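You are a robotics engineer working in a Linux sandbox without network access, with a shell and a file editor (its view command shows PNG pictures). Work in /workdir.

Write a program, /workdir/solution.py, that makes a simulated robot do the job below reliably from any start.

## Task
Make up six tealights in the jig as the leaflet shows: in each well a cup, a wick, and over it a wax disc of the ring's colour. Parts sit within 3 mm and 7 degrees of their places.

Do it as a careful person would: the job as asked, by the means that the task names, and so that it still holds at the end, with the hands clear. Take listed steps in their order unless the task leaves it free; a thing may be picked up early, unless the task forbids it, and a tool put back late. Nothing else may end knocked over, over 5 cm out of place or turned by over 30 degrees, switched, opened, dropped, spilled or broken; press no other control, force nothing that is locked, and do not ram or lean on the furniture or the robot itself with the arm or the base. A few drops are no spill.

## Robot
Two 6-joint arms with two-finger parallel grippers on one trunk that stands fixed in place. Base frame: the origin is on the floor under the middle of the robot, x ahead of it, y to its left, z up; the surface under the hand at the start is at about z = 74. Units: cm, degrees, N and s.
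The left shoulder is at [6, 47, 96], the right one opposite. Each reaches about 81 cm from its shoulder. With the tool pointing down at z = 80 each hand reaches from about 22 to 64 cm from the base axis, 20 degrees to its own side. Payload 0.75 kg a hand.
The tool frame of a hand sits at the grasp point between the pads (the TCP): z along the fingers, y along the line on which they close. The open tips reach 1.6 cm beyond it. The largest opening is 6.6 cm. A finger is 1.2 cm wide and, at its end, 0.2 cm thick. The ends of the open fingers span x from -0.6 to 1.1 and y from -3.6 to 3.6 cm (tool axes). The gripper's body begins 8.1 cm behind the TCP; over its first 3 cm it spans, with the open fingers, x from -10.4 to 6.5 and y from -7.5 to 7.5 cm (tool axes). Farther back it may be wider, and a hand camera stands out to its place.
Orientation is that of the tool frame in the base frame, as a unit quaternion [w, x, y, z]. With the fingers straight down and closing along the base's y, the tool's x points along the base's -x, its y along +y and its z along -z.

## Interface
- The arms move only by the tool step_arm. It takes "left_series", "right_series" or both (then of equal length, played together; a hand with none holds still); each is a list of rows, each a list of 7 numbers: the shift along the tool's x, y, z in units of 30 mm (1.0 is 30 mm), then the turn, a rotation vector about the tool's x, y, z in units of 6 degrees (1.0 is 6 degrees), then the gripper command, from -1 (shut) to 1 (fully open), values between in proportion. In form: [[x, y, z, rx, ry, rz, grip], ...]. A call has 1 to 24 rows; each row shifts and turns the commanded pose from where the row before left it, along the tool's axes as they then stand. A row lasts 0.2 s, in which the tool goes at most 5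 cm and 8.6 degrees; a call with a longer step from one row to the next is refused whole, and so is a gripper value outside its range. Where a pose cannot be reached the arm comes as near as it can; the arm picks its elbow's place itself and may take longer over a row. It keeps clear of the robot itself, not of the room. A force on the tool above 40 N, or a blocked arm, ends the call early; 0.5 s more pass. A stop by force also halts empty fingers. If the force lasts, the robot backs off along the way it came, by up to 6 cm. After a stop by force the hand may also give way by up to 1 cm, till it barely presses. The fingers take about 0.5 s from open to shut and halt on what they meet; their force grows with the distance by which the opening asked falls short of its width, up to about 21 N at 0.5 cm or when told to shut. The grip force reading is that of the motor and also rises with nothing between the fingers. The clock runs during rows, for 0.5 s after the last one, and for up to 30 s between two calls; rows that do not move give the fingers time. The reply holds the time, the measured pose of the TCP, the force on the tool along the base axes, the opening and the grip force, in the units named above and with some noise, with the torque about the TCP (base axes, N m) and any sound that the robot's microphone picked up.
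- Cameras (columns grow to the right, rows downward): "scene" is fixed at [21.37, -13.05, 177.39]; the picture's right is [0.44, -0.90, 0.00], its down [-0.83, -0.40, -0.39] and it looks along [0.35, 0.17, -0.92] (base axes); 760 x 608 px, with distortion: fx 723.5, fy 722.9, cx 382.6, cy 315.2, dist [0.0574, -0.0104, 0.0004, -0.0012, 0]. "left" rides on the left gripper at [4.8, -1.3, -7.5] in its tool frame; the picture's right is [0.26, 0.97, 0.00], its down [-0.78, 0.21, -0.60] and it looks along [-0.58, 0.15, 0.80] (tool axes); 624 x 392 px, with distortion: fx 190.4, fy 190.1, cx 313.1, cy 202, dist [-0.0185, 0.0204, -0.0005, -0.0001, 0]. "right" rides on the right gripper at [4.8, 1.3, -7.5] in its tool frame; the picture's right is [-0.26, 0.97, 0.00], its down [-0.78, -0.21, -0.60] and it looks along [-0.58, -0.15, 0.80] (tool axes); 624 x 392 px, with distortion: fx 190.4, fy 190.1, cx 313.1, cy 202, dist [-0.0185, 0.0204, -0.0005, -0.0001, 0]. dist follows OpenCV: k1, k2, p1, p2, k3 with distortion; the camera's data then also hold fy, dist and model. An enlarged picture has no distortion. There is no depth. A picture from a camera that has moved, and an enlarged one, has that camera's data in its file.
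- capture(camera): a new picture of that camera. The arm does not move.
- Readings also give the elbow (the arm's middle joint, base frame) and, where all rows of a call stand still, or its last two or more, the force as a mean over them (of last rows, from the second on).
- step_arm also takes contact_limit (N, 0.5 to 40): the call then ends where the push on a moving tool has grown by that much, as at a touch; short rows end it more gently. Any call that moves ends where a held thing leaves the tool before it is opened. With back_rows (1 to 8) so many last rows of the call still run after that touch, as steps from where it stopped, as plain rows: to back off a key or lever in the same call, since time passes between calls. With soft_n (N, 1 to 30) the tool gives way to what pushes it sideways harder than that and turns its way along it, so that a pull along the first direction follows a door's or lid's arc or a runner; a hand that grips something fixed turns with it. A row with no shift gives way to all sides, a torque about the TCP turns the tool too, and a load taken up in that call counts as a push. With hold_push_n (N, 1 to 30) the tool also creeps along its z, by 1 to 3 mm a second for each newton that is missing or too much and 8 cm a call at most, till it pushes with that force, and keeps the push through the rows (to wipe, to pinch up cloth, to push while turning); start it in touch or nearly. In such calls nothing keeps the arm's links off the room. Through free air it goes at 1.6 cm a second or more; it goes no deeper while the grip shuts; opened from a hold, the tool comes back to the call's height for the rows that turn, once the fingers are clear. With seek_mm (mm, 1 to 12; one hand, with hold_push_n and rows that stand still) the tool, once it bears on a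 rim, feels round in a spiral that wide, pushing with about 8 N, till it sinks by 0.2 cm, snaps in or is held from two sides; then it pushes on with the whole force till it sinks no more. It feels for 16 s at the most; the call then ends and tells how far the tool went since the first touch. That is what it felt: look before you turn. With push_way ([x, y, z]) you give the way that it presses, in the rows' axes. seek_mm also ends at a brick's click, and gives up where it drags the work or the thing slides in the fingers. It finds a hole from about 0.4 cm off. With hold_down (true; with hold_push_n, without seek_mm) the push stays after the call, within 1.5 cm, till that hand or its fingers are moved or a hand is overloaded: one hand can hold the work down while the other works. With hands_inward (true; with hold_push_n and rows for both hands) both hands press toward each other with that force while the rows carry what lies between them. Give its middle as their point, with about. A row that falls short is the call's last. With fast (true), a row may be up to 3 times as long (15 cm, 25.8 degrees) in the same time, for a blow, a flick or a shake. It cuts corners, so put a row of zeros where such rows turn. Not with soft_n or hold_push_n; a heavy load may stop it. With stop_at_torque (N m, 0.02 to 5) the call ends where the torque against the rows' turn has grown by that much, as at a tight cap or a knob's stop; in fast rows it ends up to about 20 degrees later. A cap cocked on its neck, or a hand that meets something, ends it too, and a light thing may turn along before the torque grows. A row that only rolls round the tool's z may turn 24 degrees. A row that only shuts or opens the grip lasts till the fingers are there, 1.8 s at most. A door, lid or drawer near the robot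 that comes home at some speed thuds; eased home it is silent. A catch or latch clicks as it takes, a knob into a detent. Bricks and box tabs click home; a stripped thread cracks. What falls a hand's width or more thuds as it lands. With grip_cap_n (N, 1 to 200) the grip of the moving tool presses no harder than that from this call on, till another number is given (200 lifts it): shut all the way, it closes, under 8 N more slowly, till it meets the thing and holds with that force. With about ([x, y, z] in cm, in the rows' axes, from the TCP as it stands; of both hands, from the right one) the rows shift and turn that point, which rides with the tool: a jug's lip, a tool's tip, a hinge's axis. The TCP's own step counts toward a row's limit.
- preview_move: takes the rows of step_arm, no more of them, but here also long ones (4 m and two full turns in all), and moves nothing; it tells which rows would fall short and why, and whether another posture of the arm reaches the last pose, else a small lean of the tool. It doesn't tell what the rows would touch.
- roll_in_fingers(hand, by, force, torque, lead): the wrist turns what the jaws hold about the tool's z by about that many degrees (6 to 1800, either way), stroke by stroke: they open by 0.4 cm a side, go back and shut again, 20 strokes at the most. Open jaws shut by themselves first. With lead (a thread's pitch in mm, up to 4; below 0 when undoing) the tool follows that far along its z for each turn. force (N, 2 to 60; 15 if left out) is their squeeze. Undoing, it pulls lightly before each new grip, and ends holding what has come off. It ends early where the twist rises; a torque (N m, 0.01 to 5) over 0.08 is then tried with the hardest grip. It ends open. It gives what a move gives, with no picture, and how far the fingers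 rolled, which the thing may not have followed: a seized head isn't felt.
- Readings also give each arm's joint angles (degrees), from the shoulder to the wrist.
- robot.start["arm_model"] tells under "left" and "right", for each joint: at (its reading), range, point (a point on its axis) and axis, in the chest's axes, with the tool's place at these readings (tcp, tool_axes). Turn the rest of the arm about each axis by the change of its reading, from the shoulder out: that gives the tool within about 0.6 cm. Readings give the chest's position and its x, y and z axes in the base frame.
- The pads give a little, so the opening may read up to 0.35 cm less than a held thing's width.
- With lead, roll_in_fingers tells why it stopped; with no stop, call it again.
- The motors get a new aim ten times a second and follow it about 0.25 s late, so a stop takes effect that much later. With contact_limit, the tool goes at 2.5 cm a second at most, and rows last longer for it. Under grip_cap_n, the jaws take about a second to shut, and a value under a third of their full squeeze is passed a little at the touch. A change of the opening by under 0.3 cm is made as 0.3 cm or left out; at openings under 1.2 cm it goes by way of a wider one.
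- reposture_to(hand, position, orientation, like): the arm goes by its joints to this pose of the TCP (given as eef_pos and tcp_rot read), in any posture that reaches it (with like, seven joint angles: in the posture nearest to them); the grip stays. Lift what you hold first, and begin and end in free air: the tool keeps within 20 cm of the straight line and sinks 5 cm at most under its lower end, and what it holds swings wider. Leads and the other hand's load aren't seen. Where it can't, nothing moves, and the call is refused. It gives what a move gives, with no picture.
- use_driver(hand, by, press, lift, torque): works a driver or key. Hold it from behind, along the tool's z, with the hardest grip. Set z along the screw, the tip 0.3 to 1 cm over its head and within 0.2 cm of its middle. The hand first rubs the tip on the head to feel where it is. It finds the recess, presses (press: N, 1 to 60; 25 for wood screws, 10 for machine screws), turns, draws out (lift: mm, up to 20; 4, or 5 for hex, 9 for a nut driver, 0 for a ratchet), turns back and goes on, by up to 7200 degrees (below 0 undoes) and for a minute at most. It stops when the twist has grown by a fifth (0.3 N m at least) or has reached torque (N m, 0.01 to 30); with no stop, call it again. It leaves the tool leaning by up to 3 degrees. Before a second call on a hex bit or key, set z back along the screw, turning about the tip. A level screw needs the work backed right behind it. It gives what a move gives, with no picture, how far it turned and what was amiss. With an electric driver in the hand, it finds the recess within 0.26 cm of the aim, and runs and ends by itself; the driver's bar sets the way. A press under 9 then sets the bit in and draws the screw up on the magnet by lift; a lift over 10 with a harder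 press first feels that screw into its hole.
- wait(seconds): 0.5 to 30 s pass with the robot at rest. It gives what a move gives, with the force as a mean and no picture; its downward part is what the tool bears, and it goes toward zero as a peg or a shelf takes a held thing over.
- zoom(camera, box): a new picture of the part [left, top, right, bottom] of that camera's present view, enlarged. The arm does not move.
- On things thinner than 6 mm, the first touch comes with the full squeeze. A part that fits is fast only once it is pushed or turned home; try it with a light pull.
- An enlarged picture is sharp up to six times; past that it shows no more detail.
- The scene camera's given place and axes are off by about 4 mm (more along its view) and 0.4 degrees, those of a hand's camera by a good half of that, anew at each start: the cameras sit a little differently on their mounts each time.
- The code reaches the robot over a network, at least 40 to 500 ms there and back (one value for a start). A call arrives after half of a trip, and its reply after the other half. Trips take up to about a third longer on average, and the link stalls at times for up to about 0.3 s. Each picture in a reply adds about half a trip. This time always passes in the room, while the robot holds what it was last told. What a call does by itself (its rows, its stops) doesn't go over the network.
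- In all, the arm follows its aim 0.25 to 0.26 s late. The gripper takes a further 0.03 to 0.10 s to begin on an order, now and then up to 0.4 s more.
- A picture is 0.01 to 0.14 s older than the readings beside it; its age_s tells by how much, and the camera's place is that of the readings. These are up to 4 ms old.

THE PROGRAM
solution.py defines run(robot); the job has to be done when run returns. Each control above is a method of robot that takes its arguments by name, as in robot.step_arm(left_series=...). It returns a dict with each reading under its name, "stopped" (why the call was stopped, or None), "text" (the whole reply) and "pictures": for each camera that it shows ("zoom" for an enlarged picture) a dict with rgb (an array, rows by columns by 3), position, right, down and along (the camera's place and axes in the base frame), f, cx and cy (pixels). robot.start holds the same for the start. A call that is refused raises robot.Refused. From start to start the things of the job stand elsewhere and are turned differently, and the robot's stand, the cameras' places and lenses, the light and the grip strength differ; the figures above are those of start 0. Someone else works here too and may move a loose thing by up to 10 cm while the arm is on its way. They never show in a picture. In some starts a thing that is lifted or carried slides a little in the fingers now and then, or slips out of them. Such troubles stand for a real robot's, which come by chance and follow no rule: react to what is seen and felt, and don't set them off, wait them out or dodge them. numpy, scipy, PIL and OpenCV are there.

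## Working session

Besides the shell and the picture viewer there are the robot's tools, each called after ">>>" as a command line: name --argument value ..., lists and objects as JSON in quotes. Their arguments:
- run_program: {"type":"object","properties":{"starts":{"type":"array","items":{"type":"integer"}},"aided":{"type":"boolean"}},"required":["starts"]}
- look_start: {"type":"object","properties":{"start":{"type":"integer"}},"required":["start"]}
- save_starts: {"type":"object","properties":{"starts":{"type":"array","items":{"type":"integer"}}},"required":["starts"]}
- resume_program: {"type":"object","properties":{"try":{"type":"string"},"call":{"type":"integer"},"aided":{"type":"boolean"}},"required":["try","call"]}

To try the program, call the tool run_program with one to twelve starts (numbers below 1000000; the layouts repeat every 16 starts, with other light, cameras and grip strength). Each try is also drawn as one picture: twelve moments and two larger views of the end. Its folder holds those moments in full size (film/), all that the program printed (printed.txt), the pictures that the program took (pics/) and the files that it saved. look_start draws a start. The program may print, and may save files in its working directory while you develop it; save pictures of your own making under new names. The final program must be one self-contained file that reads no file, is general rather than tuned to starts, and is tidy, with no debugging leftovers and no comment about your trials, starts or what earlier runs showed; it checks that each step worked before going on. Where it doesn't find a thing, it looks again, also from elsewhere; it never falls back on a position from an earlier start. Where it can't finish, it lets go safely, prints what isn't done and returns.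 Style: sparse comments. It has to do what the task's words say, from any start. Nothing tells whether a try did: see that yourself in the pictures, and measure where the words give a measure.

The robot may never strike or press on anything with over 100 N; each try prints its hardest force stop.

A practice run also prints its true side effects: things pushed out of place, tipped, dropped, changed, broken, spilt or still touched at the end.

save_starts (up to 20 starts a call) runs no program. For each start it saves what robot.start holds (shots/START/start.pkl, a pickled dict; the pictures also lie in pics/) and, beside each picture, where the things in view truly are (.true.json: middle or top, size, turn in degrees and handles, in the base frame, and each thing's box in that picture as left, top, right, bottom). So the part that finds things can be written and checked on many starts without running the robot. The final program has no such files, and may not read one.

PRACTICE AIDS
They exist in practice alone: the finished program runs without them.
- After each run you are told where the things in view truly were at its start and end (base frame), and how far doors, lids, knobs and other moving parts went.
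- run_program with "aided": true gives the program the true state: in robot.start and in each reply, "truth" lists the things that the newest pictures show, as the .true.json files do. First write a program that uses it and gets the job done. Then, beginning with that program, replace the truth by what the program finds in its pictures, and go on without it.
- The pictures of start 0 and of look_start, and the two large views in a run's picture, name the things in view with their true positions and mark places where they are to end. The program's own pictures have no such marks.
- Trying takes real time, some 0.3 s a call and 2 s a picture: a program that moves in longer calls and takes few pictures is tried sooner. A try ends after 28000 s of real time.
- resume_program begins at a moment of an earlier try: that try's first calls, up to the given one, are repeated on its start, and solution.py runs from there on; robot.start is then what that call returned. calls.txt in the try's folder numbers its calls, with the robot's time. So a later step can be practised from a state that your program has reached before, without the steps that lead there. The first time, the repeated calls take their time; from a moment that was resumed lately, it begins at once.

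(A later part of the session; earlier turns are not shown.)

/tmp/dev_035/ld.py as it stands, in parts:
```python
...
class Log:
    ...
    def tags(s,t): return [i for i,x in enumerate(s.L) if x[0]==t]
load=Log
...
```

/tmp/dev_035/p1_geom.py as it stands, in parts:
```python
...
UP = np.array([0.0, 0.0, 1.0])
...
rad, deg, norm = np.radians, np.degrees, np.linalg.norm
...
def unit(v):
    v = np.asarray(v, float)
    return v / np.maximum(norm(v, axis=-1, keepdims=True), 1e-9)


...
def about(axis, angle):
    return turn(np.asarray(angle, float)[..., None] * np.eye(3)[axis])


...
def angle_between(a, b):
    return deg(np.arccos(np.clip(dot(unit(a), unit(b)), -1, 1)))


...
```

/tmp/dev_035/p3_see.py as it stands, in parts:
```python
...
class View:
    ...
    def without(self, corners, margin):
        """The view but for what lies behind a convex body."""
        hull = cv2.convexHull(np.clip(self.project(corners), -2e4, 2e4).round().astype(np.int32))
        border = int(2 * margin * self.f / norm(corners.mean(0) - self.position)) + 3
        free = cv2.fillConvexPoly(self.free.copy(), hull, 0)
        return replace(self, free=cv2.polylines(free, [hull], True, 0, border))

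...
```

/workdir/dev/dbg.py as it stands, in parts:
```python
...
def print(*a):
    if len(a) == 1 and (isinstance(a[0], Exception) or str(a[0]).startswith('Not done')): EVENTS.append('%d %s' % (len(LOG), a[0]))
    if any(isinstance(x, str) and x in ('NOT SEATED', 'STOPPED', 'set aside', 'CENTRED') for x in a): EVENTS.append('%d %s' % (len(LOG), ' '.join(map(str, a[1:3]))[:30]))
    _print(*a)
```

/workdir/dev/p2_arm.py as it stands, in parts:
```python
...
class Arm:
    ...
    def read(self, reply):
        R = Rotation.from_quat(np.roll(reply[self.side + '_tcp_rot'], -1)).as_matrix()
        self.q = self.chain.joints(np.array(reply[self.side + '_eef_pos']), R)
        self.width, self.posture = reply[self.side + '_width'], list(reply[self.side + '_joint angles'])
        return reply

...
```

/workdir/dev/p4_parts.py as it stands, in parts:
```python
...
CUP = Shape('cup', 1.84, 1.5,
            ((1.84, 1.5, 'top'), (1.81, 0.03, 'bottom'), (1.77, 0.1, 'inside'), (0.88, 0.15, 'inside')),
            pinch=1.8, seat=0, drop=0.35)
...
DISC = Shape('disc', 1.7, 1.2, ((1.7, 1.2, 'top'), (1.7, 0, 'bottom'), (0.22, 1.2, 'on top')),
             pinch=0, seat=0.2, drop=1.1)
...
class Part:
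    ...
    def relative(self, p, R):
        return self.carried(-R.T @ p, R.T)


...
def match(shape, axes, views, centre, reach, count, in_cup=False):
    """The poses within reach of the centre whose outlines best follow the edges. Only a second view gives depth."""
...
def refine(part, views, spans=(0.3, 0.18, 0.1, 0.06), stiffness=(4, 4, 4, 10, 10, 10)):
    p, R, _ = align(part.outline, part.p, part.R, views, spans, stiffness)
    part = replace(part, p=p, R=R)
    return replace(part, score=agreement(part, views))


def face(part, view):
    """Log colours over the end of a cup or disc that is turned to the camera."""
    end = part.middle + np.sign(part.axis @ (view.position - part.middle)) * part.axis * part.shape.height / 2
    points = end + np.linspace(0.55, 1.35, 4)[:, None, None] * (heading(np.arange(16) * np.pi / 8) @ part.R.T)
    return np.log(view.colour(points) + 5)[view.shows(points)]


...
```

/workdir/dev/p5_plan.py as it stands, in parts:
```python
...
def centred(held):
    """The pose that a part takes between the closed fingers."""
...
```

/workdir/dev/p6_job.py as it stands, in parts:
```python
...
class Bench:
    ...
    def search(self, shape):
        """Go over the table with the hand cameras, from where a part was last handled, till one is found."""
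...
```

View /tmp/a.png

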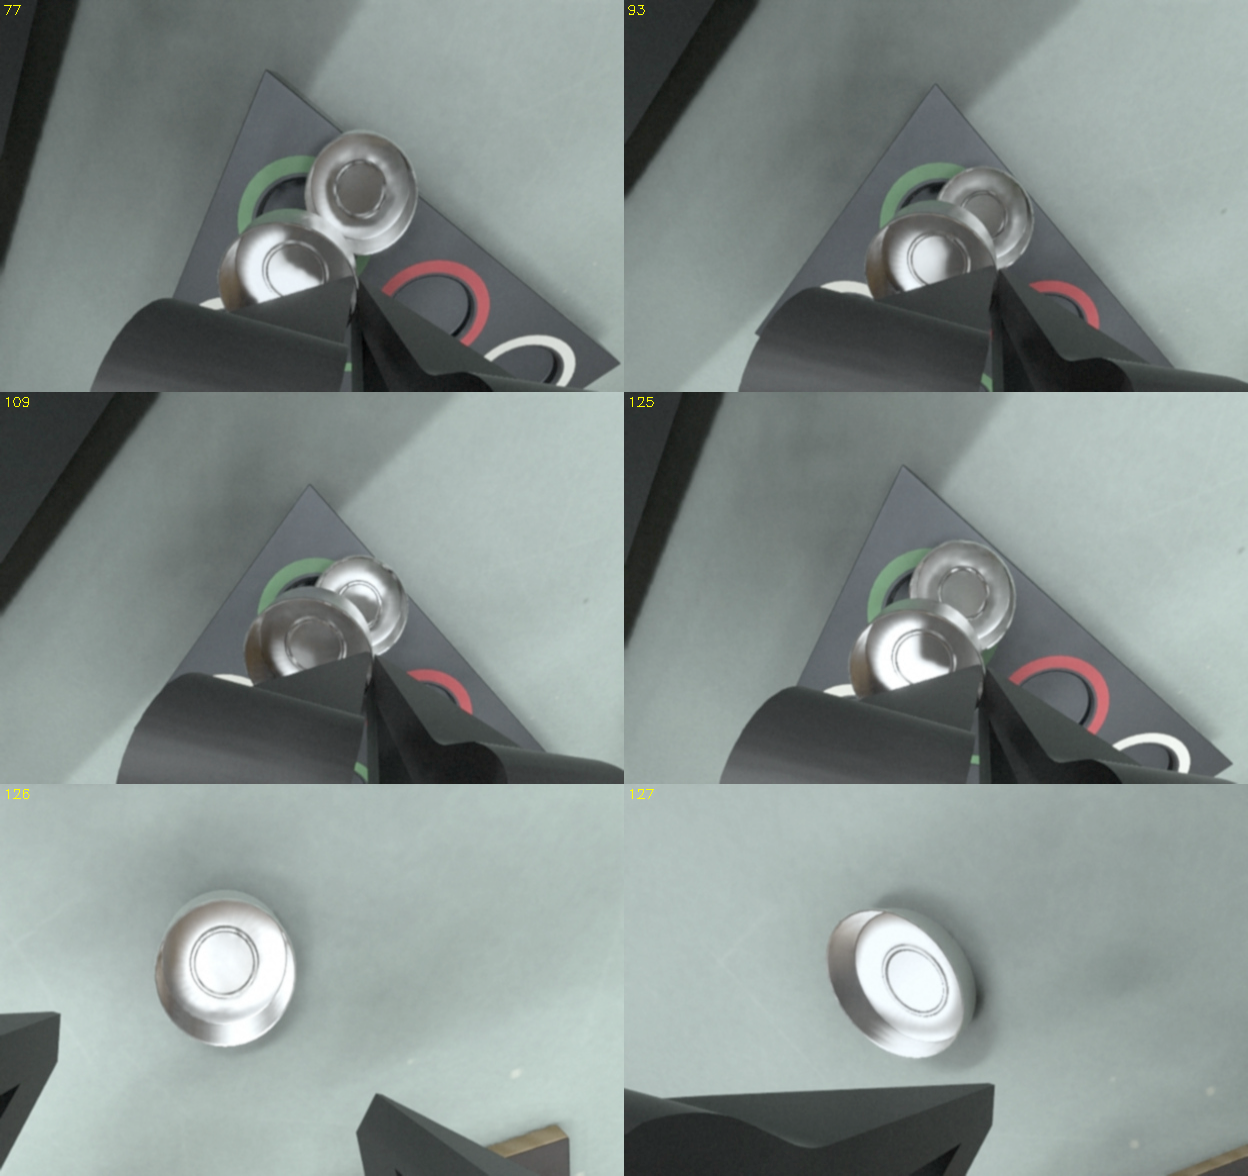

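```bash
cd /workdir && cat > /tmp/t43.py <<'E'
import glob,re,numpy as np,collections
D=collections.defaultdict(list)
for f in sorted(glob.glob('/workdir/runs/03[3-6]*/printed.txt')):
    for l in open(f):
        m=re.search(r'^ *(\d+) .*settle \[(.*?)\] \((.*?)\)',l)
        if m:
            v=np.array(m[2].split(),float); D[m[3]].append((np.linalg.norm(v),f.split('/')[3][:11],m[1],v))
for k,v in D.items():
    v.sort(key=lambda x:-x[0]); print(k,len(v),'|',' '.join('%.1f(%s/%s %s)'%(a,b[1:3]+b[9:],c,d) for a,b,c,d in v[:5]))
E
python3 /tmp/t43.py
```

```text
0.1, 0.06, 6 260 | 6.0(3620/212 [2.9 1.  5.1]) 5.4(3620/246 [-2.2  0.9 -4.8]) 4.1(3519/259 [ 0.6 -0.9  4. ]) 3.7(3619/319 [ 1.1 -1.4  3.2]) 3.6(3311/141 [-2.4  0.7 -2.6])
0.06, 0.15, 10 86 | 5.5(3619/126 [-0.3 -3.6  4.2]) 4.1(3619/94 [-1.6 -2.9  2.5]) 1.7(3619/233 [-0.4 -0.8  1.5]) 1.4(3619/168 [ 0.2 -0.1  1.4]) 1.4(3520/115 [ 0.4  0.2 -1.3])
0.12, 0.1, 3 84 | 3.4(336/69 [ 0.6 -0.8  3.3]) 1.9(3311/103 [ 0.5 -0.8  1.6]) 1.4(3625/108 [ 0.4 -0.7  1.2]) 1.4(3525/123 [-0.3 -0.4  1.3]) 1.3(339/67 [ 0.2 -0.9  0.9])
0.3, 0.5, 3 102 | 4.0(330/252 [-1.  -2.4 -3.1]) 3.8(3525/255 [1.4 1.9 3. ]) 3.1(3525/326 [-0.4  1.7  2.6]) 3.1(333/266 [-0.3 -1.1 -2.9]) 2.9(3620/190 [ 0.3 -1.1 -2.7])
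0.05, 0.08, 12 72 | 2.1(339/313 [ 1.  -1.7 -0.8]) 0.9(330/159 [-0.7 -0.5 -0.4]) 0.9(3627/202 [ 0.3 -0.   0.8]) 0.8(3527/142 [ 0.  -0.2  0.8]) 0.8(3627/461 [-0.3 -0.3 -0.7])
0.05, 0.12, 16 30 | 14.0(3625/353 [ 2.9  4.1 13.1]) 1.0(330/335 [ 0.7 -0.7  0.3]) 0.9(3620/269 [0.  0.5 0.8]) 0.9(3625/296 [-0.1  0.2 -0.9]) 0.8(330/353 [-0.4 -0.2 -0.7])
0.05, 0.12, 12 30 | 1.5(3625/337 [0.5 0.  1.4]) 1.2(3625/353 [ 0.  -0.3 -1.2]) 0.9(3619/439 [-0.2  0.4  0.8]) 0.8(3625/312 [0.3 0.2 0.7]) 0.8(330/270 [-0.2  0.7  0.2])
0.12, 0.08, 3 30 | 2.3(3619/467 [0.6 1.3 1.8]) 1.4(3625/353 [-0.3 -0.7 -1.2]) 1.2(3627/493 [-0.6 -0.8 -0.7]) 1.2(3627/525 [ 0.6  1.  -0.2]) 1.1(3620/358 [0.1 0.8 0.7])
0.3, 0.08, 4 70 | 2.6(3619/78 [ 2.4 -0.8 -0.4]) 2.5(3625/321 [0.7 2.3 0.6]) 2.3(3619/63 [ 1.3 -1.7  0.7]) 2.2(3519/262 [ 1.1 -1.5  1.1]) 2.1(334/322 [1.9 0.9 0. ])
```

```bash
cd /workdir && cat /tmp/t40.py | head -30; cat > /tmp/t44.py <<'E'
exec(open('/workdir/dev/ld.py').read())
def sends(run,n):
    L=load(run); S=L.L[L.tags('sends')[0]][1]['s']
    print(run,n)
    prev=None
    for s in S:
        if s[0]==n:
            print('%2d'%s[2],'dcmd',deg(s[4]-prev[4]).round(2),'dq',deg(s[5]-prev[5]).round(2),'cmd-q',deg(s[4]-s[5]).round(2),s[7])
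        prev=s
sends('036_start25',353)
E
python3 /tmp/t44.py | head -30 | cut -c1-190
```

```text
exec(open('dev/ld.py').read())
class Rb:
    def __init__(s,n): s.start=pickle.load(open(f'/workdir/shots/{n%16}/start.pkl','rb'))
def sends(run,n,idx,lo=0,hi=99):
    S=load(run).L[-1][1]['s']; A={s:Arm(Rb(n),s) for s in('left','right')}; print(run,idx)
    for s in [s for s in S if s[0]==idx][lo:hi]:
        arm=A[s[1]]
        print(s[1][0],'%2d'%s[2],arm.chain.pose(s[5])[0],'q-aim',deg(s[5]-s[3]).round(2),'cmd-q',deg(s[4]-s[5]).round(2))
    print('lag',deg(s[6]).round(2).tolist())
if __name__=='__main__':
    sends('036_start25',25,353,0,22); sends('036_start20',20,246,0,12); sends('036_start25',25,318,0,12)
036_start25 353
 7 dcmd [ 0.04 -1.8  -1.38 -0.02 -2.73 -0.15] dq [ 0.29 -1.97 -0.8  -0.38 -2.71  0.05] cmd-q [ 0.03  0.32  0.36  0.09 -0.02  0.12] [2.9, 3.0, 4.2]
 2 dcmd [-0.31  1.44  0.22 -0.02  0.03 -0.12] dq [-0.02 -0.08  0.32  0.16  0.27  0.04] cmd-q [-0.26  1.84  0.26 -0.1  -0.26 -0.04] [-5.2, -7.2, -1.6]
 2 dcmd [-0.16 -0.08 -0.09  0.16  0.27  0.04] dq [-0.19 -0.04  0.1  -0.04 -0.03 -0.03] cmd-q [-0.22  1.8   0.08  0.1   0.04  0.03] [0.3, 0.7, -0.5]
 2 dcmd [ 0.44 -0.04 -0.14 -0.04 -0.03 -0.03] dq [0.17 0.05 0.23 0.08 0.48 0.16] cmd-q [ 0.05  1.71 -0.29 -0.01 -0.47 -0.16] [-6.4, -9.8, -1.3]
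 2 dcmd [-0.44 -1.59  0.87  0.08  0.24  0.16] dq [-0.11 -0.28  0.21  0.01 -0.06  0.05] cmd-q [-0.29  0.4   0.36  0.06 -0.17 -0.05] [-5.8, -6.5, 1.8]
 2 dcmd [-0.03  1.37 -0.69  0.01  0.18  0.05] dq [-0.13 -0.06  0.17 -0.02  0.78  0.05] cmd-q [-0.19  1.83 -0.5   0.09 -0.77 -0.05] [-7.4, -10.6, -0.6]
 2 dcmd [ 0.37 -1.54  1.07 -0.02  0.13  0.05] dq [ 0.15  0.06 -0.38  0.02 -0.75  0.07] cmd-q [ 0.04  0.23  0.96  0.04  0.11 -0.07] [-7.0, -11.6, 1.7]
 2 dcmd [-0.33  1.53  0.02  0.02 -0.1   0.07] dq [-0.18 -0.08  0.35  0.17  0.08 -0.07] cmd-q [-0.1   1.84  0.63 -0.11 -0.06  0.07] [-2.7, -3.2, -1.6]
 2 dcmd [ 0.22 -0.07 -1.19  0.18  0.08 -0.07] dq [-0.01  0.07 -0.32 -0.03 -0.09 -0.17] cmd-q [ 0.13  1.69 -0.25  0.09  0.1   0.17] [5.7, 7.4, 0.5]
 2 dcmd [ 0.09  0.07  1.02 -0.03 -0.09 -0.17] dq [ 0.04 -0.08  0.73  0.01  0.5   0.21] cmd-q [ 0.18  1.84  0.04  0.05 -0.49 -0.22] [-1.9, -2.1, -1.0]
 2 dcmd [ 0.01 -1.76 -0.51  0.01  0.5   0.21] dq [ 0.07 -1.12  0.85 -0.    0.92 -0.12] cmd-q [ 0.13  1.2  -1.32  0.07 -0.9   0.12] [-3.2, -4.5, 1.3]
 2 dcmd [-0.31  0.57  2.56 -0.    1.85 -0.12] dq [-0.04  0.1   1.36 -0.03  1.2   0.12] cmd-q [-0.15  1.67 -0.13  0.1  -0.26 -0.12] [-9.2, -12.2, -1.3]
 2 dcmd [ 0.16 -1.14  0.7  -0.03  0.28  0.12] dq [ 0.02 -0.27  0.58  0.04  0.15  0.02] cmd-q [-0.    0.8   0.    0.03 -0.13 -0.02] [-11.0, -16.2, 1.0]
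 2 dcmd [-0.17 -0.11 -0.82  0.04  0.15  0.02] dq [-0.12 -0.42 -0.42 -0.08  0.41 -0.16] cmd-q [-0.06  1.11 -0.39  0.15 -0.39  0.16] [3.0, 5.7, 2.6]
 2 dcmd [ 0.33  0.66  1.17 -0.08  0.41 -0.16] dq [ 0.1   0.17  0.21 -0.07  0.02 -0.03] cmd-q [0.17 1.6  0.56 0.14 0.   0.03] [-0.2, -0.9, -1.2]
 2 dcmd [ 0.04  0.17 -0.09 -0.07 -0.24 -0.03] dq [ 0.03  0.07  0.55  0.03  0.2  -0.01] cmd-q [ 0.18  1.7  -0.08  0.03 -0.44  0.01] [-7.6, -11.4, -2.1]
 2 dcmd [-0.16 -1.02  0.65  0.03  0.46 -0.01] dq [-0.02 -0.09  0.32  0.01  0.23 -0.11] cmd-q [ 0.03  0.78  0.26  0.06 -0.21  0.11] [-10.9, -15.4, -0.1]
 1 dcmd [-0.02  1.    0.32  0.01  0.23 -0.11] dq [-0.02  0.01  1.68  0.02  1.01 -0.03] cmd-q [ 0.04  1.77 -1.1   0.04 -0.99  0.03] [-3.1, -5.6, 0.5]
 5 dcmd [ 0.18  1.87 -3.75  0.04 -3.78 -0.23] dq [ 0.04  0.02 -3.99  0.   -3.81 -0.2 ] cmd-q [ 0.17  3.61 -0.85  0.08 -0.96 -0.  ] [12.3, 19.1, -2.6]
 6 dcmd [ 0.03 -3.6  -0.82 -0.   -1.44  0.2 ] dq [ 0.01 -0.17 -2.09  0.13 -2.57 -0.11] cmd-q [ 0.19  0.18  0.41 -0.06  0.16  0.31] [1.9, 1.9, 3.8]
 2 dcmd [-0.36  1.58 -0.34  0.12 -0.15 -0.31] dq [-0.05  0.14  0.16 -0.05  0.46 -0.02] cmd-q [-0.12  1.63 -0.09  0.11 -0.45  0.02] [-7.6, -10.8, 0.3]
 2 dcmd [ 0.33 -1.53  0.65 -0.05  0.16 -0.02] dq [ 0.04 -0.17  0.24 -0.07 -0.3   0.01] cmd-q [ 0.16  0.27  0.32  0.13  0.02 -0.01] [1.6, 2.4, 3.2]
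 2 dcmd [-0.15  1.5  -0.74 -0.07 -0.01  0.01] dq [-0.01  0.07 -1.1   0.04 -0.26  0.01] cmd-q [ 0.03  1.7   0.68  0.03  0.27 -0.01] [7.9, 13.1, -0.5]
 2 dcmd [-0.01  0.06  0.68  0.04 -0.26  0.01] dq [-0.04 -0.03  0.26  0.06  0.08 -0.05] cmd-q [ 0.06  1.79  1.1   0.01 -0.07  0.05] [0.5, 0.1, -1.5]
 2 dcmd [ 0.15 -0.03  0.2   0.06  0.08 -0.05] dq [ 0.08  0.08  0.24 -0.15 -0.14  0.13] cmd-q [ 0.13  1.68  1.06  0.21  0.15 -0.13] [-3.8, -7.5, -2.5]
 2 dcmd [-0.11  0.08 -0.51 -0.15  0.18  0.13] dq [-0.05 -0.1  -0.1   0.13  0.01 -0.1 ] cmd-q [ 0.07  1.86  0.65 -0.07  0.32  0.1 ] [9.1, 13.0, -0.9]
 4 dcmd [ 0.13 -1.86  0.27  0.12 -0.79  0.11] dq [ 0.19 -0.45  0.13 -0.2  -0.63  0.09] cmd-q [0.   0.45 0.79 0.25 0.16 0.12] [-6.8, -11.4, 2.7]
 2 dcmd [-0.26  1.31  0.21 -0.19  0.5  -0.12] dq [-0.06 -0.11  0.8   0.11  0.64 -0.07] cmd-q [-0.19  1.88  0.2  -0.05  0.03  0.07] [6.6, 10.7, -0.4]
 2 dcmd [-0.07 -0.11 -0.47  0.11  0.02 -0.07] dq [-0.07  0.   -0.82 -0.07 -0.25 -0.06] cmd-q [-0.19  1.77  0.55  0.13  0.29  0.06] [8.0, 13.1, -0.3]
```

```bash
cd /workdir && cat > /tmp/t45.py <<'E'
exec(open('/workdir/dev/ld.py').read())
rows=[]
for run in sorted(os.listdir('/workdir/runs')):
    if run[:3] not in('035','036'): continue
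    L=load(run); S=L.L[L.tags('sends')[0]][1]['s']
    for a,s in zip(S,S[1:]):
        if s[2]==2 and a[1]==s[1] and abs(s[4]-a[4]).max()>1e-6:
            rows.append(np.r_[int(run[:3]),int(run[9:]),s[0],deg(s[5]),deg(s[5]-s[3])])
    if run=='036_start25':
        for n in (353,318): print(n,[deg(s[5]).round() for s in S if s[0]==n][2])
    if run=='036_start20':
        for n in (246,212): print(n,[deg(s[5]).round() for s in S if s[0]==n][4])
R=np.array(rows)
for lo,hi in ((-35,-20),(-45,-35),(-55,-45),(-65,-55),(-80,-65),(-100,-80),(-150,-100)):
    m=(R[:,5]>lo)&(R[:,5]<=hi)
    if m.any(): print(lo,hi,m.sum(),'rms q-aim',np.sqrt((R[m,9:]**2).mean(0)).round(2))
for st in np.unique(R[:,1]):
  for rn in (35,36):
    m=(R[:,1]==st)&(R[:,0]==rn); print(st,rn,m.sum(),np.sqrt((R[m,9:]**2).mean(0)).round(2))
E
python3 /tmp/t45.py
```

```text
246 [-28.  21. -43.   2.  45.  -9.]
212 [ 18.  10. -26.  29.  49. -76.]
353 [ 57.  22. -34.   2.  67.   0.]
318 [ 24.  25. -48.   2.  66.  -7.]
-35 -20 157 rms q-aim [0.05 0.2  0.45 0.16 0.36 0.13]
-45 -35 230 rms q-aim [0.05 0.15 0.35 0.12 0.3  0.13]
-55 -45 214 rms q-aim [0.06 0.11 0.26 0.1  0.23 0.12]
-65 -55 199 rms q-aim [0.07 0.14 0.21 0.14 0.25 0.14]
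-80 -65 269 rms q-aim [0.11 0.21 0.21 0.19 0.23 0.15]
-100 -80 91 rms q-aim [0.08 0.11 0.16 0.12 0.19 0.15]
-150 -100 95 rms q-aim [0.07 0.14 0.15 0.16 0.19 0.19]
19.0 35 69 [0.05 0.14 0.24 0.14 0.24 0.16]
19.0 36 236 [0.11 0.24 0.24 0.22 0.23 0.13]
20.0 35 94 [0.08 0.09 0.26 0.1  0.26 0.12]
20.0 36 193 [0.06 0.13 0.35 0.13 0.28 0.12]
25.0 35 120 [0.07 0.15 0.32 0.12 0.3  0.17]
25.0 36 197 [0.07 0.15 0.33 0.12 0.29 0.15]
27.0 35 83 [0.07 0.13 0.26 0.13 0.27 0.15]
27.0 36 263 [0.06 0.13 0.23 0.12 0.23 0.13]
```

```bash
cd /workdir && cp -r dev /tmp/dev_036 && cat > /tmp/t46.py <<'E'
exec(open('/workdir/dev/ld.py').read())
# disc claims: score and face spread; and the same on wells that hold only a wick
for run in sorted(os.listdir('/workdir/runs')):
    if run[:3] not in('036',): continue
    L=load(run); out=[];neg=[]
    for i in L.tags('claim'):
        c=L[i]; part=c['part']
        if not c['ok'] or part.shape is CUP: continue
        js=[j for j in L.tags('look') if j<i][-2:]; views=[L[j]['v'] for j in js]
        if part.shape is DISC: seat=part; stem=part.p+np.outer([1.25,3.3],UP)
        else:
            seat=Part(DISC,part.p+0.1*UP,np.eye(3),in_cup=True); stem=part.p+np.outer([1.35,3.4],UP)
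        views=[v.without(stem,0.13) for v in views]
        fit=refine(seat,views,(0.2,0.12,0.08,0.06),(4,4,4,1e5,1e5,1e5))
        sp=[np.subtract(*np.percentile(face(fit,v)[:,1],(88,12))) if len(face(fit,v))>=16 else 9 for v in views]
        (out if part.shape is DISC else neg).append('%.2f(%.2f %.2f)'%(fit.score,*sp))
    print(run,'disc',*out); print('   none',*neg)
E
python3 /tmp/t46.py
```

```text
036_start19 disc 0.65(0.07 0.11) 0.56(0.16 0.39) 0.48(0.24 0.10) 0.46(0.23 0.19) 0.64(0.13 0.14) 0.53(0.12 0.09)
   none -0.13(0.92 1.15) -0.05(0.92 0.85) -0.05(0.99 0.78) -0.14(0.63 0.71) -0.25(1.11 0.81) -0.17(0.77 0.89) 0.01(0.78 0.96) 0.01(1.13 1.18) -0.08(0.87 0.89) -0.07(0.86 0.94) -0.12(0.87 0.80) -0.03(0.46 0.36)
036_start20 disc 0.63(0.09 0.07) 0.56(0.27 0.39) 0.62(0.16 0.05) 0.55(0.26 0.15) 0.52(0.13 0.28) 0.54(0.27 0.42)
   none -0.06(0.87 0.24) 0.02(0.69 1.33) -0.08(0.87 0.85) -0.18(1.01 0.72) 0.02(0.50 0.71) -0.21(0.99 1.15) 0.01(0.79 0.80) 0.03(1.34 1.36) -0.07(0.82 0.63) -0.10(0.82 0.84) -0.02(0.72 0.81) -0.22(0.91 0.76)
036_start25 disc 0.58(0.15 0.38) 0.63(0.05 0.36) 0.63(0.09 0.22) 0.43(0.10 0.17) 0.51(0.08 0.22) 0.60(0.27 0.32)
   none -0.10(0.26 0.52) -0.05(1.02 0.84) -0.15(0.97 1.10) -0.19(1.03 0.91) -0.17(0.89 1.08) -0.04(1.22 0.69) -0.07(1.24 1.31) -0.06(0.98 0.87) -0.05(0.84 0.82) -0.13(0.94 1.04) -0.03(0.71 0.80) -0.07(1.20 1.24)
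036_start27 disc 0.59(0.22 0.27) 0.62(0.05 0.24) 0.56(0.27 0.22) 0.48(0.13 0.15) 0.61(0.09 0.16) 0.56(0.39 0.44)
   none -0.18(0.66 0.73) -0.07(0.82 0.69) -0.20(1.12 0.82) 0.04(0.77 0.73) -0.25(0.75 0.68) -0.09(1.24 1.04) 0.01(0.92 0.86) 0.05(0.85 0.92) -0.08(1.06 1.09) -0.24(1.09 1.13) 0.06(0.99 1.11) -0.02(1.10 1.24)
```

```bash
cd /workdir && cat > /tmp/t47.py <<'E'
exec(open('/workdir/dev/ld.py').read())
def locate2(held, views):
    axes = about(1, rad(np.arange(-24, 25, 6))) @ held.axis
    guesses = [replace(held, p=held.p + [x, 0, z]) for x, z in ((0,0),(0.25,0),(-0.25,0),(0,0.25),(0,-0.25))]
    guesses += [centred(guess) for view in views for guess in match(held.shape, axes, [view], held.middle, 0.8, 3)]
    fits = [refine(guess, views, (0.14, 0.14, 0.1, 0.07, 0.06), (100, 400, 100, 3000, 300, 3000)) for guess in guesses]
    best = max(fits, key=lambda fit: fit.score - 0.08 * norm(fit.middle - held.middle) - 0.004 * angle_between(fit.axis, held.axis))
    return replace(best, colour=held.colour)
n=0
for run in sys.argv[1:]:
    L=load(run)
    for i in L.tags('held'):
        c=L[i]; js=[j for j in L.tags('look') if j<i][-2:]; views=[L[j]['v'] for j in js]
        tool=views[1].tool; rel=[v.relative(*v.tool) for v in views]
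        prior=c['prior'].relative(*tool); old=c['part'].relative(*tool); new=locate2(prior,rel); n+=1
        if norm(new.p-old.p)>0.08 or abs(new.score-old.score)>0.06: print(run,i,old.shape.name,'%.2f -> %.2f'%(old.score,new.score),'old',old.p-prior.p,'new',new.p-prior.p,'%.1f %.1f'%(angle_between(old.axis,prior.axis),angle_between(new.axis,prior.axis)))
print(n)
E
(python3 /tmp/t47.py 036_start27 036_start19 > /tmp/o1.txt &  python3 /tmp/t47.py 036_start20 036_start25 > /tmp/o2.txt; wait); cat /tmp/o1.txt /tmp/o2.txt
```

```text
036_start27 85 cup 0.64 -> 0.65 old [0.02 0.02 0.01] new [ 0.06  0.06 -0.17] 1.2 0.7
036_start27 95 cup 0.66 -> 0.67 old [0.25 0.01 0.15] new [0.29 0.05 0.04] 0.2 0.5
036_start27 108 cup 0.71 -> 0.73 old [0.2  0.03 0.15] new [0.27 0.07 0.01] 1.7 1.4
036_start27 134 cup 0.68 -> 0.69 old [0.18 0.05 0.07] new [ 0.22  0.07 -0.02] 0.5 0.5
036_start27 137 cup 0.64 -> 0.65 old [0.04 0.03 0.04] new [ 0.06  0.04 -0.15] 1.5 0.2
036_start27 160 wick 0.10 -> 0.68 old [-0.  0. -0.] new [-0.11  0.03 -0.3 ] 0.0 0.6
036_start27 175 wick 0.37 -> 0.41 old [ 0.    0.01 -0.  ] new [ 0.06  0.   -0.22] 0.0 0.4
036_start27 213 wick 0.48 -> 0.50 old [ 0.01  0.   -0.  ] new [-0.06 -0.02  0.19] 0.6 1.2
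036_start27 235 wick 0.55 -> 0.62 old [ 0.02  0.03 -0.01] new [0.1  0.03 0.04] 0.6 2.9
036_start27 253 wick 0.44 -> 0.49 old [ 0.05  0.03 -0.  ] new [-0.01  0.03  0.23] 0.6 1.3
036_start27 274 wick 0.45 -> 0.52 old [ 0.02  0.02 -0.01] new [-0.05  0.01  0.23] 0.7 1.1
036_start27 292 wick 0.42 -> 0.50 old [-0.01  0.03 -0.63] new [-0.09  0.01  0.13] 17.3 8.7
036_start27 310 wick 0.49 -> 0.54 old [-0.02  0.02 -0.02] new [-0.08  0.02  0.21] 1.2 2.0
036_start27 319 wick 0.48 -> 0.51 old [ 0.37  0.03 -0.61] new [0.02 0.02 0.25] 24.1 0.5
036_start27 328 wick 0.49 -> 0.52 old [-0.01  0.02 -0.02] new [-0.08  0.02  0.21] 1.0 1.7
036_start27 355 wick 0.50 -> 0.53 old [ 0.04  0.02 -0.  ] new [-0.03  0.02  0.23] 0.6 1.0
036_start27 373 wick 0.52 -> 0.51 old [0.11 0.02 0.24] new [ 0.13  0.01 -0.05] 7.5 2.3
036_start27 385 wick 0.58 -> 0.59 old [ 0.04  0.04 -0.04] new [ 0.11  0.02 -0.22] 3.2 2.6
036_start27 394 wick 0.14 -> 0.53 old [-0.01  0.   -0.01] new [-0.12  0.02 -0.29] 0.0 0.6
036_start27 422 wick 0.43 -> 0.46 old [ 0.    0.01 -0.  ] new [ 0.06 -0.01 -0.22] 0.2 0.3
036_start27 447 wick 0.58 -> 0.58 old [ 0.16  0.01 -0.07] new [ 0.13 -0.    0.01] 3.6 3.1
036_start27 506 disc 0.69 -> 0.72 old [-0.01 -0.01  0.02] new [-0.05 -0.02  0.1 ] 0.1 0.4
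036_start27 558 disc 0.85 -> 0.86 old [-0.11 -0.01  0.01] new [-0.15 -0.02  0.08] 0.7 0.2
036_start27 563 disc 0.78 -> 0.81 old [-0.01 -0.    0.02] new [-0.06 -0.01  0.1 ] 0.1 0.8
036_start19 137 cup 0.61 -> 0.62 old [ 0.29 -0.    0.11] new [ 0.14 -0.04  0.27] 0.6 1.9
036_start19 153 cup 0.62 -> 0.66 old [ 0.    0.02 -0.01] new [-0.02 -0.    0.21] 0.5 0.3
036_start19 163 cup 0.69 -> 0.69 old [ 0.2  -0.01  0.13] new [ 0.22 -0.03  0.05] 0.0 1.5
036_start19 195 cup 0.57 -> 0.59 old [ 0.01  0.02 -0.06] new [ 0.05 -0.04 -0.18] 0.2 0.6
036_start19 228 cup 0.58 -> 0.58 old [0.14 0.02 0.01] new [ 0.35 -0.02  0.07] 4.3 0.8
036_start19 292 wick 0.39 -> 0.44 old [-0.04 -0.01 -0.01] new [-0.11  0.01  0.21] 0.1 0.6
036_start19 295 wick 0.45 -> 0.47 old [0.01 0.   0.01] new [-0.05  0.01  0.23] 0.1 0.2
036_start19 305 wick 0.61 -> 0.62 old [0.07 0.04 0.05] new [ 0.11  0.05 -0.02] 0.0 0.5
036_start19 333 wick 0.53 -> 0.61 old [0.08 0.   0.02] new [ 0.14 -0.01 -0.02] 1.1 1.5
036_start19 357 wick 0.49 -> 0.53 old [ 0.   -0.    0.01] new [ 0.06 -0.02 -0.21] 0.2 0.5
036_start19 388 disc 0.75 -> 0.78 old [0.06 0.   0.19] new [ 0.01 -0.01  0.27] 4.1 3.5
036_start19 420 disc 0.75 -> 0.77 old [-0.01  0.    0.02] new [-0.06 -0.    0.09] 0.1 0.7
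036_start19 431 disc 0.79 -> 0.79 old [-0.05  0.02 -0.01] new [-0.01  0.02 -0.09] 1.1 1.6
110
036_start20 81 cup 0.65 -> 0.64 old [0.25 0.02 0.18] new [0.3  0.07 0.02] 1.0 1.5
036_start20 84 cup 0.65 -> 0.68 old [ 0.    0.03 -0.01] new [-0.06  0.02  0.23] 1.4 0.6
036_start20 94 cup 0.60 -> 0.63 old [0.3  0.03 0.16] new [0.28 0.07 0.03] 3.4 1.7
036_start20 97 cup 0.64 -> 0.65 old [-0.02  0.02  0.07] new [-0.07  0.02  0.18] 0.5 0.6
036_start20 107 cup 0.58 -> 0.61 old [0.18 0.04 0.  ] new [ 0.13 -0.01 -0.2 ] 2.7 1.1
036_start20 136 cup 0.62 -> 0.63 old [-0.   -0.01 -0.01] new [-0.04  0.04  0.15] 2.2 1.3
036_start20 146 cup 0.61 -> 0.61 old [0.2  0.01 0.2 ] new [ 0.24 -0.02  0.1 ] 1.3 0.6
036_start20 159 wick 0.44 -> 0.55 old [0.17 0.02 0.26] new [0.28 0.04 0.04] 17.1 0.3
036_start20 172 wick 0.73 -> 0.75 old [0.15 0.04 0.06] new [ 0.19  0.03 -0.01] 0.3 0.6
036_start20 198 wick 0.76 -> 0.78 old [ 0.06  0.05 -0.03] new [ 0.13  0.04 -0.21] 1.9 1.2
036_start20 226 wick 0.32 -> 0.38 old [0.02 0.01 0.01] new [-0.07  0.01  0.18] 0.4 4.3
036_start20 235 wick 0.50 -> 0.56 old [0.1  0.03 0.04] new [0.04 0.02 0.26] 0.7 0.3
036_start20 251 wick 0.63 -> 0.66 old [-0.    0.01 -0.01] new [-0.09  0.02  0.07] 1.1 0.3
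036_start25 119 cup 0.55 -> 0.63 old [ 0.01  0.05 -0.1 ] new [ 0.05  0.01 -0.31] 0.6 0.7
036_start25 148 wick 0.65 -> 0.70 old [ 0.03  0.05 -0.01] new [-0.03  0.07  0.21] 0.9 0.4
036_start25 151 wick 0.60 -> 0.61 old [-0.13  0.02  0.11] new [-0.06  0.03  0.22] 2.5 0.5
036_start25 193 wick 0.62 -> 0.67 old [ 0.04 -0.02  0.01] new [-0.03 -0.04  0.2 ] 0.1 1.1
036_start25 206 wick 0.74 -> 0.75 old [-0.2   0.04 -0.14] new [-0.13  0.02 -0.31] 1.8 0.6
036_start25 234 wick 0.34 -> 0.37 old [-0.04 -0.01 -0.02] new [-0.11 -0.03  0.2 ] 0.1 0.5
036_start25 243 wick 0.54 -> 0.59 old [-0.05 -0.02 -0.03] new [ 0.02 -0.   -0.24] 0.4 0.2
036_start25 246 wick 0.51 -> 0.56 old [ 0.   -0.01  0.  ] new [ 0.07  0.01 -0.21] 0.1 0.5
036_start25 293 disc 0.73 -> 0.75 old [-0.   -0.01  0.02] new [-0.05 -0.01  0.1 ] 0.3 0.3
036_start25 309 disc 0.67 -> 0.69 old [-0.01 -0.    0.03] new [-0.05 -0.01  0.1 ] 0.2 0.6
036_start25 329 disc 0.74 -> 0.75 old [-0.04 -0.02  0.04] new [ 0.   -0.01 -0.06] 1.0 0.0
78
```

```bash
cd /workdir && python3 - <<'E'
s=open('/tmp/t47.py').read()
s=s.replace("""guesses = [replace(held, p=held.p + [x, 0, z]) for x, z in ((0,0),(0.25,0),(-0.25,0),(0,0.25),(0,-0.25))]""","""across = unit(np.cross(held.p - views[0].position, [0, 1, 0]))
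    guesses = [replace(held, p=held.p + slide * across) for slide in (0, -0.2, 0.2, -0.4, 0.4)]""")
open('/tmp/t47.py','w').write(s)
E
(python3 /tmp/t47.py 036_start27 036_start19 035_start27 > /tmp/o1.txt &  python3 /tmp/t47.py 036_start20 036_start25 035_start25 035_start20 035_start19 > /tmp/o2.txt; wait); cat /tmp/o1.txt /tmp/o2.txt
```

```text
036_start27 160 wick 0.10 -> 0.65 old [-0.  0. -0.] new [-0.19  0.05 -0.1 ] 0.0 0.2
036_start27 235 wick 0.55 -> 0.62 old [ 0.02  0.03 -0.01] new [0.1  0.03 0.04] 0.6 2.9
036_start27 253 wick 0.44 -> 0.51 old [ 0.05  0.03 -0.  ] new [0.06 0.02 0.08] 0.6 2.2
036_start27 292 wick 0.42 -> 0.50 old [-0.01  0.03 -0.63] new [-0.09  0.01  0.13] 17.3 8.7
036_start27 319 wick 0.48 -> 0.49 old [ 0.37  0.03 -0.61] new [0.1  0.03 0.09] 24.1 1.6
036_start27 373 wick 0.52 -> 0.50 old [0.11 0.02 0.24] new [0.08 0.02 0.08] 7.5 2.0
036_start27 394 wick 0.14 -> 0.50 old [-0.01  0.   -0.01] new [-0.22  0.05 -0.11] 0.0 0.2
036_start27 419 wick 0.74 -> 0.75 old [-0.4   0.06 -0.1 ] new [-0.36  0.05 -0.17] 5.4 1.6
036_start27 447 wick 0.58 -> 0.58 old [ 0.16  0.01 -0.07] new [ 0.13 -0.    0.01] 3.6 3.1
036_start19 228 cup 0.58 -> 0.60 old [0.14 0.02 0.01] new [ 0.28 -0.01  0.1 ] 4.3 1.4
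036_start19 308 wick 0.49 -> 0.49 old [-0.04 -0.01  0.15] new [-0.02  0.01  0.01] 3.7 0.7
036_start19 333 wick 0.53 -> 0.59 old [0.08 0.   0.02] new [0.1  0.   0.09] 1.1 1.1
135
036_start20 159 wick 0.44 -> 0.58 old [0.17 0.02 0.26] new [0.25 0.04 0.14] 17.1 0.7
036_start20 226 wick 0.32 -> 0.38 old [0.02 0.01 0.01] new [-0.07  0.01  0.18] 0.4 4.3
035_start25 284 wick 0.66 -> 0.68 old [-0.23  0.08 -0.01] new [-0.17  0.07 -0.1 ] 5.3 0.7
035_start19 61 cup 0.66 -> 0.71 old [0.26 0.   0.15] new [ 0.3  -0.01  0.03] 6.1 1.3
035_start19 132 cup 0.53 -> 0.54 old [ 0.1   0.02 -0.06] new [0.12 0.02 0.03] 0.4 1.4
035_start19 199 wick 0.23 -> 0.41 old [ 0.01 -0.    0.01] new [ 0.09 -0.    0.03] 0.2 1.2
154
```

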